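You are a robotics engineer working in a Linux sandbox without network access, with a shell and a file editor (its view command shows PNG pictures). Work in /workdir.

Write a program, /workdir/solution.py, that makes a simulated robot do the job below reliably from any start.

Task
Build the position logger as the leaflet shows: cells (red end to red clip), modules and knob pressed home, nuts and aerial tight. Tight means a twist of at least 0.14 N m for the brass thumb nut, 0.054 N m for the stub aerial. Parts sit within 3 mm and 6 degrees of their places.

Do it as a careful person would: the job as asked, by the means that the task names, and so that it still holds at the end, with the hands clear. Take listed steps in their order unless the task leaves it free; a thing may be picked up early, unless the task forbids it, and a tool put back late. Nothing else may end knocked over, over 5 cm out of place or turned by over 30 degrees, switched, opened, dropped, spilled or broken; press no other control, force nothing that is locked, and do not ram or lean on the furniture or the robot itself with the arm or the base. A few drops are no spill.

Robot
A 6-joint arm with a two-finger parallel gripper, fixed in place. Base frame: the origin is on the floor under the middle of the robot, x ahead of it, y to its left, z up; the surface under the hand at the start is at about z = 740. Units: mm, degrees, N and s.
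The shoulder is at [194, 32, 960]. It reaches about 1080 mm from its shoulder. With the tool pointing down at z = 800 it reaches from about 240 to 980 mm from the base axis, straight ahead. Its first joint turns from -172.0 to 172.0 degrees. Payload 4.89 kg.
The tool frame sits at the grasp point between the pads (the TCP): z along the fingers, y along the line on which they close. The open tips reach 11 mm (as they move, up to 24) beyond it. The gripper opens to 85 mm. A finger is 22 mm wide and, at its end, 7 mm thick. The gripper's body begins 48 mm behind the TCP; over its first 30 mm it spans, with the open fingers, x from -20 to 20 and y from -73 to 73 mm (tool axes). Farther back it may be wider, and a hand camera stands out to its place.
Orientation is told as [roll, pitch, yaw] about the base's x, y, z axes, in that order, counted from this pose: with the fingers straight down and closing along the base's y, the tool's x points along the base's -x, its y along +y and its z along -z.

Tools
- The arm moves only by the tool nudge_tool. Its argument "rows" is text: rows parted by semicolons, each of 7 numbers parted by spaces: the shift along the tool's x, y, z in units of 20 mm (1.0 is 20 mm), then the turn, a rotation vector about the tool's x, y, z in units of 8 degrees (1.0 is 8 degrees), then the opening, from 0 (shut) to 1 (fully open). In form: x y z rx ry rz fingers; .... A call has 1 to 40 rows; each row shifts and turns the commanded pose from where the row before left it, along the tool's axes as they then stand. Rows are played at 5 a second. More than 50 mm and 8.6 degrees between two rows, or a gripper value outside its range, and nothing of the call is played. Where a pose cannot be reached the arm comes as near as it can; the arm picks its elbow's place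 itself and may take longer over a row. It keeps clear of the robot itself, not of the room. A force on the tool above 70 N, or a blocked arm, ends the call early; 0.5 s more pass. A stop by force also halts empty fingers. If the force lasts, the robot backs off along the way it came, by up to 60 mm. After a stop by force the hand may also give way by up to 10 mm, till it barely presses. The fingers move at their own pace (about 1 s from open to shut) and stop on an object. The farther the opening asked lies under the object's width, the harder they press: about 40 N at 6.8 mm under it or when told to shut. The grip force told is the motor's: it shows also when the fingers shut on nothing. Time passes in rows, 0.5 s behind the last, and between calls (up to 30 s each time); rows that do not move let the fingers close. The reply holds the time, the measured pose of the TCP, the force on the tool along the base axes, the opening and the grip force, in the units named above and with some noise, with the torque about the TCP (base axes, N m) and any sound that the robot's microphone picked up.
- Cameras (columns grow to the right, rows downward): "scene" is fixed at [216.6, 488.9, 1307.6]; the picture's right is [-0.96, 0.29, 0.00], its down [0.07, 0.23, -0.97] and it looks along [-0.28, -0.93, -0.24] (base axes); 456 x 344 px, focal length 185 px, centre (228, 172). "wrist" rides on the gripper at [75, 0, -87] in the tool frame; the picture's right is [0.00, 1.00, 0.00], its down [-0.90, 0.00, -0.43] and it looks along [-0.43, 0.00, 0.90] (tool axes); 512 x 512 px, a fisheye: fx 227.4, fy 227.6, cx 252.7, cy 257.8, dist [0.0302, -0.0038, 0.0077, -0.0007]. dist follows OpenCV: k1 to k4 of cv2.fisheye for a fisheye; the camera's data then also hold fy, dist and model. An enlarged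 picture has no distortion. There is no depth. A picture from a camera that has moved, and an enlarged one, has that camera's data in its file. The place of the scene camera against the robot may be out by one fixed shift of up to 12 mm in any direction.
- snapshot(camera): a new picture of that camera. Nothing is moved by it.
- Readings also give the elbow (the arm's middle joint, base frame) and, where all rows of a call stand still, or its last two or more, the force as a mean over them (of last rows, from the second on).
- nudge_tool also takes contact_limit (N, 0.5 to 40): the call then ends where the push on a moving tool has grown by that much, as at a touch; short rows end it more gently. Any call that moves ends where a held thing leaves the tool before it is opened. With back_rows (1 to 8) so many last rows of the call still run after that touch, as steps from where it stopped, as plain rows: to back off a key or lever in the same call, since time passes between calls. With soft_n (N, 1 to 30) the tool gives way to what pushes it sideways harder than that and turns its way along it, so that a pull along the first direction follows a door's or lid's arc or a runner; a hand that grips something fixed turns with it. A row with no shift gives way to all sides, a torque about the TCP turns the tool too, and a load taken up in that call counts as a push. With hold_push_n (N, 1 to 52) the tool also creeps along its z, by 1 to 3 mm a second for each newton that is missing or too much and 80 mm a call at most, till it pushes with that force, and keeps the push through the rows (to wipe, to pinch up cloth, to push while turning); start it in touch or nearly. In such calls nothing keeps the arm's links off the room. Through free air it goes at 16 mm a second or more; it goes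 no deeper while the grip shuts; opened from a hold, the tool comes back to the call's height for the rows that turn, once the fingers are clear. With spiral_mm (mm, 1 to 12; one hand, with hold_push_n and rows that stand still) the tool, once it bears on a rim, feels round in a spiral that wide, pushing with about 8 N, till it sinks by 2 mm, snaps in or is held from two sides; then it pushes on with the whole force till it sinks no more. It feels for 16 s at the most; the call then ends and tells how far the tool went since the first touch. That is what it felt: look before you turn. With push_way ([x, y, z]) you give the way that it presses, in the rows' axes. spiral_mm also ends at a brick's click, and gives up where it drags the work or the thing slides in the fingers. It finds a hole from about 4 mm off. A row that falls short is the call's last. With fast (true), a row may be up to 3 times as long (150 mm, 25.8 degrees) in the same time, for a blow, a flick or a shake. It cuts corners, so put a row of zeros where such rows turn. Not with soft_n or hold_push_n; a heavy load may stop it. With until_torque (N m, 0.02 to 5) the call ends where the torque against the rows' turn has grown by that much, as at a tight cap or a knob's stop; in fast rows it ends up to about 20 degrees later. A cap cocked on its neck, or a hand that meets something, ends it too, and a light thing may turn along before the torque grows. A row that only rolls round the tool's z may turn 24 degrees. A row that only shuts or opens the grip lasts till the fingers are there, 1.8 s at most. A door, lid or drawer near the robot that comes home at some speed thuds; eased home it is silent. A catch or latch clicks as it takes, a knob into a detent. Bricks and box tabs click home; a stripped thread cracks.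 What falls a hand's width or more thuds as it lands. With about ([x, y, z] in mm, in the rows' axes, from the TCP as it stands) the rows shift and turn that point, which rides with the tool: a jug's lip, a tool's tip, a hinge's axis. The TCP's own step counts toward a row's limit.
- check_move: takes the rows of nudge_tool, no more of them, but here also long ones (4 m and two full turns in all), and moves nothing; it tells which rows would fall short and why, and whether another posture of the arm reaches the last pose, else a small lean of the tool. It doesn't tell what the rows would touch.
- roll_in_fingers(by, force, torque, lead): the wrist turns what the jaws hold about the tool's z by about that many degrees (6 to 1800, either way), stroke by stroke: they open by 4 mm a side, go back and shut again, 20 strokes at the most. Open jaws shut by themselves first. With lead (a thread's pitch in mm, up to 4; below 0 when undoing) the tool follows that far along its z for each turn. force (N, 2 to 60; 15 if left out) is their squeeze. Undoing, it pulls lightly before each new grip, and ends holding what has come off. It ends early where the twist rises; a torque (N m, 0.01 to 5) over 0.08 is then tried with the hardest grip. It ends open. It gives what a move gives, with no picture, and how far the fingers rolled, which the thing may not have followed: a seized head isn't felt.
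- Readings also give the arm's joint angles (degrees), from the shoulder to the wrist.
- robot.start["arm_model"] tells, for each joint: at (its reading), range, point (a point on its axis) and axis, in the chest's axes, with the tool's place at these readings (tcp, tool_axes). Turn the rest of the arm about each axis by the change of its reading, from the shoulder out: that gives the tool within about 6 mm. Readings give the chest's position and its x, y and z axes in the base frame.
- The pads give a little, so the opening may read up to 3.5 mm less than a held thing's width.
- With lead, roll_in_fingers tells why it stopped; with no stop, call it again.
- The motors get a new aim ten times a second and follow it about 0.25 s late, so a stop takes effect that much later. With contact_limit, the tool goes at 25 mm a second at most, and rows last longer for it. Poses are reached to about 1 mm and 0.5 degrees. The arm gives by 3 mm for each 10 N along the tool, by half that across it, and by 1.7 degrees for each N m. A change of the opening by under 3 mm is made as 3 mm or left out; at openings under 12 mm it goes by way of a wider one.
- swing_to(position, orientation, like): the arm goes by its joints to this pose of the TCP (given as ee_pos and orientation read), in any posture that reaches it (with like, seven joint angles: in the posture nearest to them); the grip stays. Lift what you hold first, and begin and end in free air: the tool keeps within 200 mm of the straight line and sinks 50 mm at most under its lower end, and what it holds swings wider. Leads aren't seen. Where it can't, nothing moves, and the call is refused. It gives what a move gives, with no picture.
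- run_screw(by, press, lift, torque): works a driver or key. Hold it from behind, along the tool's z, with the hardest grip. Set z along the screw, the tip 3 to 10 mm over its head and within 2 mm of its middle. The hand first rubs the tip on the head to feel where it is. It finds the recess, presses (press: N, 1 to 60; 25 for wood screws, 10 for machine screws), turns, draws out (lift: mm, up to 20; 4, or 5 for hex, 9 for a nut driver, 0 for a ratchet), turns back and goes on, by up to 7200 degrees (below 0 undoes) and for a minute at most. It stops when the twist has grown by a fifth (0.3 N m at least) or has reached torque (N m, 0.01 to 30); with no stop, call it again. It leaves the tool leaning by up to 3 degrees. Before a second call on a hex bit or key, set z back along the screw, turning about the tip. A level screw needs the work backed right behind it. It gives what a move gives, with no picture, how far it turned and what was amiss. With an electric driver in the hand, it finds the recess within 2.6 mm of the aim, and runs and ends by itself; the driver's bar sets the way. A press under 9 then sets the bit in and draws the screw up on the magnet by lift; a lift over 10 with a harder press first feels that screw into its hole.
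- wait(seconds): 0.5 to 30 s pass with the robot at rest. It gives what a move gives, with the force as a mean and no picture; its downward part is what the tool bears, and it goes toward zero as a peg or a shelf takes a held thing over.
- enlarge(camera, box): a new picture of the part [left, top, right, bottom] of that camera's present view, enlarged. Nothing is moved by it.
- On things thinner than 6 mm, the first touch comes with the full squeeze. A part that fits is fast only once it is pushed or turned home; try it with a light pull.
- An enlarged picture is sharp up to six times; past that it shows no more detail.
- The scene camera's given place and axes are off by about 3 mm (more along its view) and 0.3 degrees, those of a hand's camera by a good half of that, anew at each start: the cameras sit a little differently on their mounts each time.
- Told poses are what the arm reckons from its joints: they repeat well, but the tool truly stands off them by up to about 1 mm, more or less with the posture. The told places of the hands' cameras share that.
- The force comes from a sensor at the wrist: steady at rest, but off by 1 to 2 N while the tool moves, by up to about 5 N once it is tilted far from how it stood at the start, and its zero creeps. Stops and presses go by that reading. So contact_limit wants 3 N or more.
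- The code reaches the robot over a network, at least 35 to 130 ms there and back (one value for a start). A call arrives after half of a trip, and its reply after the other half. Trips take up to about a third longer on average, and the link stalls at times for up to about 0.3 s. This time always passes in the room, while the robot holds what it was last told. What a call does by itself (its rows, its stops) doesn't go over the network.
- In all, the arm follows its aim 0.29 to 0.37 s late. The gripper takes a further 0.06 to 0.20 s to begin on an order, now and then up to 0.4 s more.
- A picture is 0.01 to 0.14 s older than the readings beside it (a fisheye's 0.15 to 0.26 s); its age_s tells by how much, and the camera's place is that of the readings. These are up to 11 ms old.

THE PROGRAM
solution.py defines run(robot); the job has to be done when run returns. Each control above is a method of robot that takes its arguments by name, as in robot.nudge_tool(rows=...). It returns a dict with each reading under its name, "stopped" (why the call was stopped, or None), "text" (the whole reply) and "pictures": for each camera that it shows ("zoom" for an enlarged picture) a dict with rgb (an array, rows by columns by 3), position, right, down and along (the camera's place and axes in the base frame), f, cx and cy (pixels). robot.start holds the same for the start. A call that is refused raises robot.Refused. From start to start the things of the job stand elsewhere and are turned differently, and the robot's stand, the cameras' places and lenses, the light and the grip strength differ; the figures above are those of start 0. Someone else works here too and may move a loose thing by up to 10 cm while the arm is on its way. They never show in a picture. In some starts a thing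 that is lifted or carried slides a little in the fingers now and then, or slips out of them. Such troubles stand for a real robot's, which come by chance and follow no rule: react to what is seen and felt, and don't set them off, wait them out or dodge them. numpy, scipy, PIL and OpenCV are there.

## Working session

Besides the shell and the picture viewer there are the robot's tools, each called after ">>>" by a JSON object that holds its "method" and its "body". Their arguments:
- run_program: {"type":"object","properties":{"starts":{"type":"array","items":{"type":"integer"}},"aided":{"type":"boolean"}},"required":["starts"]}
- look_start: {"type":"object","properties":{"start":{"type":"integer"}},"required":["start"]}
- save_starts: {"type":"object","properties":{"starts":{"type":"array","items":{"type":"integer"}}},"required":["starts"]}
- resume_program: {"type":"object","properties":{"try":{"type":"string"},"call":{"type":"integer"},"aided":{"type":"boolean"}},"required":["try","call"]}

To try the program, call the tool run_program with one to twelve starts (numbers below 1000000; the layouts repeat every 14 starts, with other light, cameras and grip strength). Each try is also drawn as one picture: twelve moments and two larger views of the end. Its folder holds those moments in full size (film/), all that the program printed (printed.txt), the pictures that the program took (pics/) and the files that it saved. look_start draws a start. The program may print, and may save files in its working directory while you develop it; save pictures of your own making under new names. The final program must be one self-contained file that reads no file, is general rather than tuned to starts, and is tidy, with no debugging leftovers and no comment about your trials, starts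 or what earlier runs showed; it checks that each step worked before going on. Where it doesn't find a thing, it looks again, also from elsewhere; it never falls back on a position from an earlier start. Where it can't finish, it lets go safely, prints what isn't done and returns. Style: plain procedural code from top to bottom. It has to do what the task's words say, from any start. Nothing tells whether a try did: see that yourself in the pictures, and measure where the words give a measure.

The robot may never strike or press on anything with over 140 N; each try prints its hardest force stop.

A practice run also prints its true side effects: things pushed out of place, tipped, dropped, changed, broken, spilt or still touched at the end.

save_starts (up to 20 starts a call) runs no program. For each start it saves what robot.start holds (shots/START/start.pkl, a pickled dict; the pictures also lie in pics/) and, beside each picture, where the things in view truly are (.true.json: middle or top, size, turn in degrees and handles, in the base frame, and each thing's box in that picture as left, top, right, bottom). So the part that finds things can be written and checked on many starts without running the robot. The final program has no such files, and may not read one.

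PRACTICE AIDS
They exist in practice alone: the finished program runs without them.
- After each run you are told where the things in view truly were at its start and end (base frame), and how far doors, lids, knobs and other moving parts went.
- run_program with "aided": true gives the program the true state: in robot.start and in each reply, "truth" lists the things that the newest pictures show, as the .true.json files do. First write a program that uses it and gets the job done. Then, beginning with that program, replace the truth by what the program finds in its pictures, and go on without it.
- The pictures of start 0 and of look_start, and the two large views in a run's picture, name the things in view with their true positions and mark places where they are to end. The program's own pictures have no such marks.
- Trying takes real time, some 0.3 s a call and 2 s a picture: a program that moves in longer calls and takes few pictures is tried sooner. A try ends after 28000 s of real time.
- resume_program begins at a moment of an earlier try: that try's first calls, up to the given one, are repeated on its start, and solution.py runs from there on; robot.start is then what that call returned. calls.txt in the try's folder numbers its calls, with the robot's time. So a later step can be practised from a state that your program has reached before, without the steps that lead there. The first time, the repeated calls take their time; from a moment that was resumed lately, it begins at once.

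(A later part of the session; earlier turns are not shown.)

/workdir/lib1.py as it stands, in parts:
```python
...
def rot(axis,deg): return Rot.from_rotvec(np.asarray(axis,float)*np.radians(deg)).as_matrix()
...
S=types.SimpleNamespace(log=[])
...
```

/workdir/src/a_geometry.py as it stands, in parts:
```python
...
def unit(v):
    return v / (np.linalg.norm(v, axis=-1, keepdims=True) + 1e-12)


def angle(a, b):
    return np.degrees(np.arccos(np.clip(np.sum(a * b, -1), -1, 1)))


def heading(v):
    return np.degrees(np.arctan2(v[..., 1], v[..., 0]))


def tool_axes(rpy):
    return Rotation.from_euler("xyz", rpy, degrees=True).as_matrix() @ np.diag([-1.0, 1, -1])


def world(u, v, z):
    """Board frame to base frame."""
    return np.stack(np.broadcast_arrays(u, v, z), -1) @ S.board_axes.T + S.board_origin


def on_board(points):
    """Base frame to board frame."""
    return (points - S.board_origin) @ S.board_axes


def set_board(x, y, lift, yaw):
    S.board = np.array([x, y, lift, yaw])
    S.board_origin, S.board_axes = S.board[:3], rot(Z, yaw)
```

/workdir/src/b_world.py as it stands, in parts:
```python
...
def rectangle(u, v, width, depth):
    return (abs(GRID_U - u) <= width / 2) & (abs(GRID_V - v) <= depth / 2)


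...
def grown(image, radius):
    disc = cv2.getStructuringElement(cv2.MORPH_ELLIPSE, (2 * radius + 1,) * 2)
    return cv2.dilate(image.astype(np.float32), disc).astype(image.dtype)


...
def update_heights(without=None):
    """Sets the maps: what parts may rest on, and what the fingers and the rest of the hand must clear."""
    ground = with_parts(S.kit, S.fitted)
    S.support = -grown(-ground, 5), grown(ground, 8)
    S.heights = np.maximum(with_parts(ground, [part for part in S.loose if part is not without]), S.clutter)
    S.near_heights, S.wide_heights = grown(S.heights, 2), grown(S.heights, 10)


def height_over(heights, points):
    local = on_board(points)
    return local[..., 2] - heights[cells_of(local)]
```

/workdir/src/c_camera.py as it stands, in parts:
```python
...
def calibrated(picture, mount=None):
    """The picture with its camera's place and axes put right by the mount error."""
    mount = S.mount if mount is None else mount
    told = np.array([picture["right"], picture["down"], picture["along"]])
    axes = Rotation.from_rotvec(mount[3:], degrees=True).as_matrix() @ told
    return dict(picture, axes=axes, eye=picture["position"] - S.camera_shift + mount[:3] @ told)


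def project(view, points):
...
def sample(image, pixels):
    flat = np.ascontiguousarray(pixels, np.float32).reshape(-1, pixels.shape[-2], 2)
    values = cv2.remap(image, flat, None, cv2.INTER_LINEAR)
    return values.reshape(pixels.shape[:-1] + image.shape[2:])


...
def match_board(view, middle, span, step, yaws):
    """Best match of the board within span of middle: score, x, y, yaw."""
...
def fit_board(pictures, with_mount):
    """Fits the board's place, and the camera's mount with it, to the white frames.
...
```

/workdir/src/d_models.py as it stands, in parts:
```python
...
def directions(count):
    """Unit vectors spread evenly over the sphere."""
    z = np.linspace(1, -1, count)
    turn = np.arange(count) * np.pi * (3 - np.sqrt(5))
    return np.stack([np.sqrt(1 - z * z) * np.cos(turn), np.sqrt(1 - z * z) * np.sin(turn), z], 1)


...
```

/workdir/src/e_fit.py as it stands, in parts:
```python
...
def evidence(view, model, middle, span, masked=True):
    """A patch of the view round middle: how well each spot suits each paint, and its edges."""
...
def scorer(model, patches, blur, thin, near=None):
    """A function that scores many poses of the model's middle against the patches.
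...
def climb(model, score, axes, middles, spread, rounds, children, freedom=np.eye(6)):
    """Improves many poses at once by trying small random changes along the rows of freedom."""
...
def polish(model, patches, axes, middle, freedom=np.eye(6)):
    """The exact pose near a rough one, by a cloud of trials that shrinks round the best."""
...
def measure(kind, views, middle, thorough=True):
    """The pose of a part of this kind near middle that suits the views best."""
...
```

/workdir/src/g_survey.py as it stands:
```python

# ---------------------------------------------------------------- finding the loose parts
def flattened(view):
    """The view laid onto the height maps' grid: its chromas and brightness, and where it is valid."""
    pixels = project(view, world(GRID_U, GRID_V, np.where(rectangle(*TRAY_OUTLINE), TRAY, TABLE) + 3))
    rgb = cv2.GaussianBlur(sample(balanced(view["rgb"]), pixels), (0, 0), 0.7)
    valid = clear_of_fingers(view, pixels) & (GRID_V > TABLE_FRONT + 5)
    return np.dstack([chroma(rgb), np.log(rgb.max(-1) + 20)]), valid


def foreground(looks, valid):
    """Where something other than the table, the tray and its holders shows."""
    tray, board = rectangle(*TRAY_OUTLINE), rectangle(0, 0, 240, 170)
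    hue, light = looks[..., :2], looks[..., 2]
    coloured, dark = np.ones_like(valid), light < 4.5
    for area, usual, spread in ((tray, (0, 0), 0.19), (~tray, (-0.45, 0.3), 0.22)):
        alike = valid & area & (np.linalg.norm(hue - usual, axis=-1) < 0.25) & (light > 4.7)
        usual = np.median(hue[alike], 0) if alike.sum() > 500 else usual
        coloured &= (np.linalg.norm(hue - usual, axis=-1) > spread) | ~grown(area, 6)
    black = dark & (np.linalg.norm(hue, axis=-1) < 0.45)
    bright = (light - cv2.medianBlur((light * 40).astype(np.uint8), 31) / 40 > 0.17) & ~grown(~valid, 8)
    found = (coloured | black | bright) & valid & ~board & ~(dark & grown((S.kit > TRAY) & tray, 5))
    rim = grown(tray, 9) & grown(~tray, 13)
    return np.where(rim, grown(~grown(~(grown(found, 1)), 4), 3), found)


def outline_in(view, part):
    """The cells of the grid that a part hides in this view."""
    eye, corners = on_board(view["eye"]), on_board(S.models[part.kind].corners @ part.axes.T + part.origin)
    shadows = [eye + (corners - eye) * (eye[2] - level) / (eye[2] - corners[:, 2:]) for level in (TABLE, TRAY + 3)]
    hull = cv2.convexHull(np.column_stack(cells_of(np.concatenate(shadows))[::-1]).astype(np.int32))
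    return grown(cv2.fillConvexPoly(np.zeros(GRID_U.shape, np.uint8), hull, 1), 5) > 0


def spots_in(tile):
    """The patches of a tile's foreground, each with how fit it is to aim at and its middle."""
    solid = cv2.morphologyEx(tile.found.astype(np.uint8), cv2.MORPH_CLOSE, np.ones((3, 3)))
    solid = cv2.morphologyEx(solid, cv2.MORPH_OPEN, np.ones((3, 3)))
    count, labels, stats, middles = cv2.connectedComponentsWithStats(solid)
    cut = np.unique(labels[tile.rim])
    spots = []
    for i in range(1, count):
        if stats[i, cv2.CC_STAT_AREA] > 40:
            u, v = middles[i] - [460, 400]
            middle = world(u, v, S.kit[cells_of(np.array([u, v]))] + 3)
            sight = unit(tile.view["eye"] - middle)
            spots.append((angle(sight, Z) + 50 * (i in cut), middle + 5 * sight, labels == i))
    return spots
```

View /workdir/v/a.png

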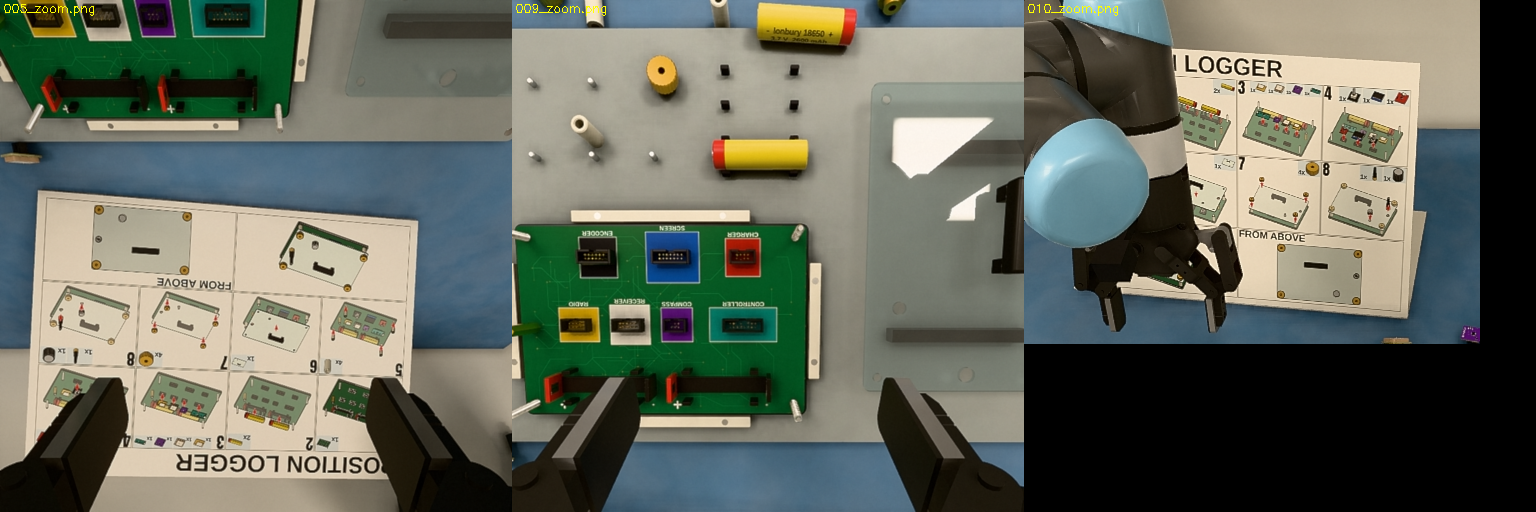

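```bash
cd /workdir; cat > src/f_arm.py <<'E'


# ---------------------------------------------------------------- the arm
class Trouble(Exception):
    """A step did not go as meant."""


SHOULDER = np.array([60.0, 0, 960])
UPPER_ARM, FOREARM, SIDE_STEP, WRIST, TOOL = 425, 392, 134, 100, 242
JOINT_RANGES = np.array([[-165, -90, 10, -60, 20, -168], [165, 108, 156, 268, 160, 168]])
DOWN = np.diag([-1.0, 1, -1])
CAMERA, CAMERA_LEAN = np.array([75.1, 0, -87.33]), 25.5
FULL_OPENING, PLAY = 85, 8
# Points on a finger: along the tool's x, out from the pad's face, back from the tip.
FINGER = np.array([(x, out, 0) for x in np.linspace(-11, 11, 6) for out in (1.5, 6, 11)]
                  + [(x, out, back) for back, thick in ((5, 11), (10, 11), (16, 14), (23, 17), (31, 20), (39, 27), (48, 35))
                     for x in (-11.5, 0, 11.5) for out in (1.5, (1.5 + thick) / 2, thick)])
BODY = np.array([(x, y, -48) for x in (-20, 0, 20) for y in np.linspace(-73, 73, 9)]
                + [(x, y, z) for x in (-38, 38) for y in (-42, -20, 0, 20, 42) for z in (-70, -100, -140)]
                + [CAMERA + 27 * d for d in directions(24)])


def posture(points, axes):
    """Joint angles for poses of the tool (NaN out of reach), and the middles of the wrist's joints."""
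    along = axes[..., 2]
    outer = points - TOOL * along - SHOULDER
    with np.errstate(invalid="ignore"):
        swing = np.arctan2(outer[..., 1], outer[..., 0]) - np.arcsin(SIDE_STEP / np.hypot(outer[..., 0], outer[..., 1]))
        ahead = np.stack([np.cos(swing), np.sin(swing), 0 * swing], -1)
        side = np.cross(Z, ahead)
        link = unit(np.cross(side, along))
        inner = outer + WRIST * link
        far, high = (inner * ahead).sum(-1), inner[..., 2]
        elbow = np.arccos((far**2 + high**2 - UPPER_ARM**2 - FOREARM**2) / (2 * UPPER_ARM * FOREARM))
        lift = np.arctan2(far, high) - np.arctan2(FOREARM * np.sin(elbow), UPPER_ARM + FOREARM * np.cos(elbow))
        bend = lift + elbow - np.arctan2(link[..., 2], -(link * ahead).sum(-1))
        roll = np.arctan2((np.cross(link, axes[..., 0]) * along).sum(-1), (link * axes[..., 0]).sum(-1))
        joints = np.stack([swing, lift, elbow, bend, np.arccos((along * side).sum(-1)), roll], -1)
    return np.degrees(joints), np.nan_to_num(np.stack([outer, inner, inner - SIDE_STEP * side], -2)) + SHOULDER


def axes_at(joints):
    swing, lift, elbow, bend, tilt, roll = np.moveaxis(joints, -1, 0)
    return rot(Z, swing) @ rot(Y, lift + elbow - bend) @ rot(-X, tilt) @ rot(Y, roll) @ np.array([-X, Z, Y])


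def reachable(points, axes):
    """Whether the arm gets there, and a little higher, with its wrist clear of the room and of itself."""
    joints, wrist = posture(points, axes)
    good = ((joints > JOINT_RANGES[0]) & (joints < JOINT_RANGES[1])).all(-1) & (posture(points + 60 * Z, axes)[0][..., 2] > 5)
    good &= np.hypot(*np.moveaxis(wrist[..., 0, :2] - SHOULDER[:2], -1, 0)) > 270
    return good & ((wrist[..., 2] > 860) & (height_over(S.wide_heights, wrist) > 70) & (on_board(wrist)[..., 1] < 210)).all(-1)


def effort(points, axes):
    """How far the joints have to turn to get there."""
    return np.nan_to_num(abs(posture(points, axes)[0] - posture(S.point, S.axes)[0]).max(-1), nan=360)


def fingertip(gap):
    """How far the tips stand beyond the TCP."""
    return np.sqrt(57.15**2 - (gap / 2 - 4.9)**2) - 32.85


def finger_points(width):
    """Points on both fingers in the tool's frame, as they open and shut round a thing that wide."""
    width = np.asarray(width, float)[..., None]
    x, y, z = np.broadcast_arrays(FINGER[:, 0], width / 2 + FINGER[:, 1], fingertip(width) - FINGER[:, 2])
    return np.concatenate([np.stack([x, y, z], -1), np.stack([x, -y, z], -1)], -2)


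def lowest_over(heights, shape, points, axes):
    return height_over(heights, shape @ np.swapaxes(axes, -1, -2) + points[..., None, :]).min(-1)


def clearance(points, axes, width):
    return np.minimum(lowest_over(S.near_heights, finger_points(width), points, axes),
                      lowest_over(S.wide_heights, BODY, points, axes) - 2)


def act(control, **arguments):
    """Calls a control of the robot, keeps its readings and notices a part that is lost."""
    reply = getattr(S.robot, control)(**arguments)
    if "ee_pos" in reply:
        S.reading = reply
        S.snapped |= "snap" in reply["text"]
        if reply["stopped"]:
            S.point, S.axes = measured()
        if S.held and reply["finger_gap"] < S.held.width - 6:
            S.held = None
            raise Trouble("the part left the fingers")
    return reply


def measured():
    return np.array(S.reading["ee_pos"]), tool_axes(S.reading["orientation"])


def play(rows, **options):
    """Plays rows of shift and turn at the present opening; returns why they were stopped, if they were."""
    for first in range(0, len(rows), 40):
        text = "; ".join(" ".join(f"{value:.5f}" for value in (*row, S.opening / FULL_OPENING)) for row in rows[first:first + 40])
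        stopped = act("nudge_tool", rows=text, **options)["stopped"]
        if stopped and not options:
            raise Trouble(stopped)
        if stopped:
            return stopped


def follow(poses, step=45, still=0, **options):
    """Moves the tool through the poses in rows of at most step mm."""
    rows = []
    for point, axes in poses:
        turn = Rotation.from_matrix(S.axes.T @ axes).as_rotvec(degrees=True)
        count = int(np.ceil(max(np.linalg.norm(point - S.point) / step, np.linalg.norm(turn) / 8.3) - 0.001))
        for i in range(count):
            here = S.axes @ Rotation.from_rotvec(turn * i / count, degrees=True).as_matrix()
            rows.append(np.r_[(point - S.point) @ here / 20, turn / 8] / count)
        S.point, S.axes = point, axes
    return play(rows + [np.zeros(6)] * still, **options)


def shift(by, step, **options):
    return follow([(S.point + by, S.axes)], step, **options)


def set_opening(opening):
    S.opening = min(opening, FULL_OPENING)
    play([np.zeros(6)] * 2)


def travel(point, axes, still=0):
    """Goes to the pose over everything in the way, and stays as much above it as is needed to be clear."""
    start, end = posture(S.point, S.axes)[0], posture(point, axes)[0]
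    step = 30 if S.held else 44
    count = int(max(np.linalg.norm(point - S.point) / step, np.nan_to_num(abs(end - start)).max() / 8)) + 2
    share = np.linspace(0, 1, count)[:, None]
    points = S.point + (point - S.point) * share
    if np.isnan(start).any():
        turns = S.axes @ Rotation.from_rotvec(Rotation.from_matrix(S.axes.T @ axes).as_rotvec() * share).as_matrix()
    else:
        turns = axes_at(start + (end - start) * share)
    shape = np.r_[finger_points(max(S.reading["finger_gap"], S.opening)), BODY]
    if S.held:
        shape = np.r_[shape, S.models[S.held.kind].edges[::5] @ S.held.axes.T + S.held.origin]
    lift = np.maximum(10 - lowest_over(S.wide_heights, shape, points, turns), 0)
    lift[1:-1] = ndimage.maximum_filter1d(lift, 5)[1:-1]
    lift[[0, -1]] = np.maximum(lift[[0, -1]], np.minimum(lift[[1, -2]], 60)) if count > 2 else lift.max()
    follow(list(zip(points + lift[:, None] * Z, turns)), step + 1, still)


def trim(point, axes, step=8):
    """Goes to a pose close by, and makes up for what the arm falls short of it."""
    follow([(point, axes)], step, still=2)
    for _ in range(3):
        at, turned = measured()
        if np.linalg.norm(at - point) < 0.4 and abs(turned - axes).max() < 0.006:
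            break
        S.point, S.axes = point + 0.85 * (at - point), turned
        follow([(point, axes)], step, still=2)


def push(force, rows=8, **options):
    """Presses along the tool with that force."""
    stopped = play([np.zeros(6)] * rows, hold_push_n=force, **options)
    S.point, S.axes = measured()
    return stopped


def zoom(pixel, half):
    left, top = np.round(np.clip(pixel - half, 0, 511 - 2 * half)).astype(int).tolist()
    return act("enlarge", camera="wrist", box=[left, top, left + 2 * half, top + 2 * half])["pictures"]["zoom"]


def look(target, distance, side, lean, field, raised=0):
    """An enlarged picture of target, field mm to each side, from as near the asked side and lean as the arm gets."""
    more_lean, swing, back = np.mgrid[0:50:5, 0:91:15, 0:180:12].reshape(3, -1)
    inward = (heading(target - SHOULDER) - side + 180) % 360 - 180
    axes = rot(Z, side + np.clip(inward, -swing, swing)) @ rot(Y, CAMERA_LEAN - lean - more_lean) @ DOWN
    points = target - axes @ CAMERA - axes @ rot(Y, -CAMERA_LEAN) @ Z * (distance + back)[:, None]
    good = reachable(points, axes) & (points[:, 2] > 842) & (clearance(points, axes, FULL_OPENING) > 16)
    if not good.any():
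        raise Trouble("no view of the place")
    best = np.where(good, more_lean + 0.4 * swing + 0.12 * back, np.inf).argmin()
    S.opening = FULL_OPENING
    travel(points[best], axes[best], still=3)
    half = int(S.lens["f"] * np.arctan(field / (distance + back[best]))) + 1
    return zoom(np.array([S.lens["cx"], S.lens["cy"] - raised]), half)


def close_views(middle, field=40, distance=210):
    outward = heading(middle - SHOULDER)
    sides = [(outward - 45, 35), (outward, 5), (outward + 45, 35)]
    if np.sin(np.radians(heading(-S.axes[:, 0]) - outward)) > 0:
        sides.reverse()
    return [calibrated(look(middle, distance, side, lean, field)) for side, lean in sides]
E
cat >> src/e_fit.py <<'E'


def refine(kind, views, axes, middle, freedom=np.eye(6), masked=True):
    """The pose of a part that is known to stand within a few mm of this one."""
    model = S.models[kind]
    patches = [evidence(view, model, middle, model.radius + 12, masked) for view in views]
    score = scorer(model, patches, 1.0, len(model.points) // 400 | 1)
    found = climb(model, score, np.tile(axes, (10, 1, 1)), np.tile(middle, (10, 1)), 2.5, 8, 16, freedom)
    pose = polish(model, patches, found[0][0], found[1][0], freedom)
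    pose.kind = kind
    return pose


def placed(kind, axes, origin):
    return types.SimpleNamespace(kind=kind, axes=axes, origin=origin, middle=origin + axes @ S.models[kind].middle)


def convincing(pose):
    return pose.edge > 0.36 and pose.colour > 0.1 and pose.score > 150
E
python - <<'E'
s=open('src/g_survey.py').read()
s=s.replace('''tray, board = rectangle(*TRAY_OUTLINE), rectangle(0, 0, 240, 170)''','''tray = rectangle(*TRAY_OUTLINE)''')
s=s.replace("& valid & ~board & ~(dark","& valid & ~S.board_area & ~(dark")
s=s.replace('''

# ---------------------------------------------------------------- finding the loose parts
''','''

# ---------------------------------------------------------------- finding the board and the loose parts
def locate_board():
    """Finds the board, looking round if need be, and calibrates the hand's camera on it."""
    picture = S.lens
    for turn in (0, 80, 160, -80, -160):
        if turn:
            joints = posture(S.point, S.axes)[0]
            axes = axes_at(np.r_[joints[0], 0, 90, 90, 90, turn])
            follow([(S.point, axes_at(joints + (posture(S.point, axes)[0] - joints) * s)) for s in np.linspace(0, 1, 41)[1:]], still=4)
            picture = act("snapshot", camera="wrist")["pictures"]["wrist"]
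        score, x, y, yaw = match_board(calibrated(picture), SHOULDER, 1100, 6, range(0, 360, 15))
        note("board", score, x, y, yaw)  #D
        if score < 0.25 or not 250 < np.hypot(x - SHOULDER[0], y) < 1000:
            continue
        set_board(x, y, 0, heading(np.array([x, y]) - SHOULDER[:2]) - 90)
        view = calibrated(look(world(0, -30, TRAY), 380, S.board[3] + 90, 15, 330))
        score, x, y, yaw = match_board(view, (x, y), 120, 3, range(0, 360, 6))
        note("board", score, x, y, yaw)  #D
        if score < 0.5:
            continue
        set_board(x, y, 0, yaw)
        pictures = [look(world(u, v, BOARD), 270, yaw + 90 + side, lean, 135, 10) for u, v, side, lean in
                    ((0, -15, 0, 0), (0, -15, -80, 25), (-90, -15, 0, 12), (0, -15, 0, 35), (0, -90, 0, 12), (90, -15, 0, 12),
                     (0, -15, 80, 25), (0, -15, 150, 10))]
        view = calibrated(pictures[0])
        _, x, y, yaw = match_board(view, (x, y), 15, 1.5, yaw + np.arange(-6, 6.1))
        set_board(x, y, 0, yaw)
        share = fit_board(pictures, True)
        note("board", share, S.board, S.mount)  #D
        if share > 0.3:
            tray = sample(view["rgb"], project(view, world(*np.mgrid[-20:130:3, -130:-90:3], TRAY)))
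            grey = np.median(tray.reshape(-1, 3), 0)
            S.white_balance = grey.mean() / grey
            return
    raise Trouble("the board was not found")


''')
s+='''

def take_tile(u, v):
    view = calibrated(look(world(u, v, TRAY), 290, S.board[3] + 90, 12, 137, 25))
    looks, valid = flattened(view)
    return types.SimpleNamespace(view=view, valid=valid, found=foreground(looks, valid), rim=grown(~valid, 2))


def clutter_heights(tiles):
    """Slopes that rise over the big things beside the tray, and over what was not seen behind it."""
    seen = np.any([tile.valid for tile in tiles], 0)
    big = np.any([grown(~grown(~tile.found, 14), 18) & tile.found for tile in tiles], 0) & ~rectangle(*TRAY_OUTLINE)
    unknown = ~seen & ((GRID_V > LEAFLET_FOOT) | (GRID_U > 340) & (GRID_V > 0))
    strays = np.any([tile.found for tile in tiles], 0)
    count, labels = cv2.connectedComponents((strays | unknown).astype(np.uint8))
    area = np.isin(labels, np.unique(labels[unknown | big])) & (labels > 0)
    depth = cv2.distanceTransform(area.astype(np.uint8), cv2.DIST_L2, 5)
    return np.where(area, np.minimum(TABLE + 15 + 1.2 * depth, np.where(GRID_U > 340, 800, 1020)), 0).astype(np.float32)


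def measure_cover(axes, handle):
    """The cover's pose from wide views, given its handle's."""
    views = close_views(handle.middle, 150, 290)
    planar = np.eye(6)[[0, 1, 2, 5]]
    level = rot(Z, heading(axes[:, 0]))
    twins = [refine("cover", views, turn, handle.middle - turn @ [*HANDLE, 0], planar) for turn in (level, level @ rot(Z, 180))]
    note("cover twins", [(round(t.score), round(t.edge, 2)) for t in twins])  #D
    cover = max(twins, key=lambda pose: pose.edge)
    return cover if cover.edge > 0.25 else None


def identify(middle, kinds, thorough):
    """Looks closely at a place; returns the part of one of these kinds that lies there, if any."""
    views = close_views(middle, 44 if len(kinds) > 1 or kinds[0] in ("cell", "aerial", "cover") else 40)
    poses = [measure("handle" if kind == "cover" else kind, views, middle, thorough) for kind in kinds]
    pose = max(poses, key=lambda pose: pose.score)
    note("identify", on_board(middle), describe(pose), keep=(views, pose))  #D
    if not convincing(pose):
        return None
    if pose.kind == "handle":
        return measure_cover(pose.axes, pose)
    return pose


def missing_kinds():
    have = [part.kind for part in S.loose + S.fitted]
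    return [kind for kind in dict.fromkeys(S.kinds) if have.count(kind) < S.kinds.count(kind)]


def survey():
    """Looks over the tray and the table round it until every part is known; a second pass looks from other places."""
    for columns, rows in ((range(-220, 341, 140), (-200, -65, 70)), (range(-330, 421, 125), (110, -10, -130, -230))):
        tiles = [take_tile(u, v) for i, v in enumerate(rows) for u in columns[::(-1)**i]]
        S.loose = [part for part in S.loose if any((tile.found & outline_in(tile.view, part)).sum() > 40 for tile in tiles)]
        explained, tried = S.loose + S.fitted, []
        while True:
            for tile in tiles:
                for part in explained:
                    tile.found &= ~outline_in(tile.view, part)
            spots = [(unfit, middle) for tile in tiles for unfit, middle in spots_in(tile)
                     if all(np.linalg.norm(middle - other) > 12 for other in tried)]
            if not spots or not missing_kinds() or len(tried) > 40:
                break
            tried.append(min(spots, key=lambda spot: spot[0])[1])
            part = identify(tried[-1], missing_kinds(), False)
            new = part and all(np.linalg.norm(part.middle - other.middle) > 7 for other in S.loose + S.fitted)
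            explained = [part] if new else []
            S.loose += explained
        S.clutter = clutter_heights(tiles)
        update_heights()
        note("survey", len(tried), missing_kinds(), keep=(tiles,))  #D
        if not missing_kinds():
            return


def find(kind):
    """A loose part of this kind, freshly measured."""
    for _ in range(6):
        if not any(part.kind == kind for part in S.loose):
            survey()
        known = [part for part in S.loose if part.kind == kind]
        if not known:
            break
        old = min(known, key=lambda part: (part.axes[2, 2] < 0.9, -getattr(part, "moved", 0), np.linalg.norm(part.middle - S.board_origin)))
        aim = old.middle + old.axes @ [*HANDLE, 0] * (kind == "cover")
        part = identify(aim, [kind], True)
        if part and np.linalg.norm(part.middle - old.middle) > 12:
            part = identify(part.middle + part.axes @ [*HANDLE, 0] * (kind == "cover"), [kind], True)
        S.loose = [other for other in S.loose if other is not old]
        if part and all(np.linalg.norm(part.middle - other.middle) > 7 for other in S.loose + S.fitted):
            part.moved = getattr(old, "moved", 0)
            S.loose.append(part)
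            update_heights()
            return part
        survey()
    raise Trouble(f"no {kind} was found")
'''
s=s.replace('''    count, labels, stats, middles = cv2.connectedComponentsWithStats(solid)''','''    count, labels, stats, middles = cv2.connectedComponentsWithStats(solid)''')
s=s.replace("        if stats[i, cv2.CC_STAT_AREA] > 40:","        if 40 < stats[i, cv2.CC_STAT_AREA] < 4000:")
s=s.replace("spots.append((angle(sight, Z) + 50 * (i in cut), middle + 5 * sight, labels == i))","spots.append((angle(sight, Z) + 50 * (i in cut) + 1500 / stats[i, cv2.CC_STAT_AREA], middle + 5 * sight))")
s=s.replace("each with how fit it is to aim at and its middle","each with how unfit it is to aim at and its middle")
open('src/g_survey.py','w').write(s)
E
```

```text
(no output)
```

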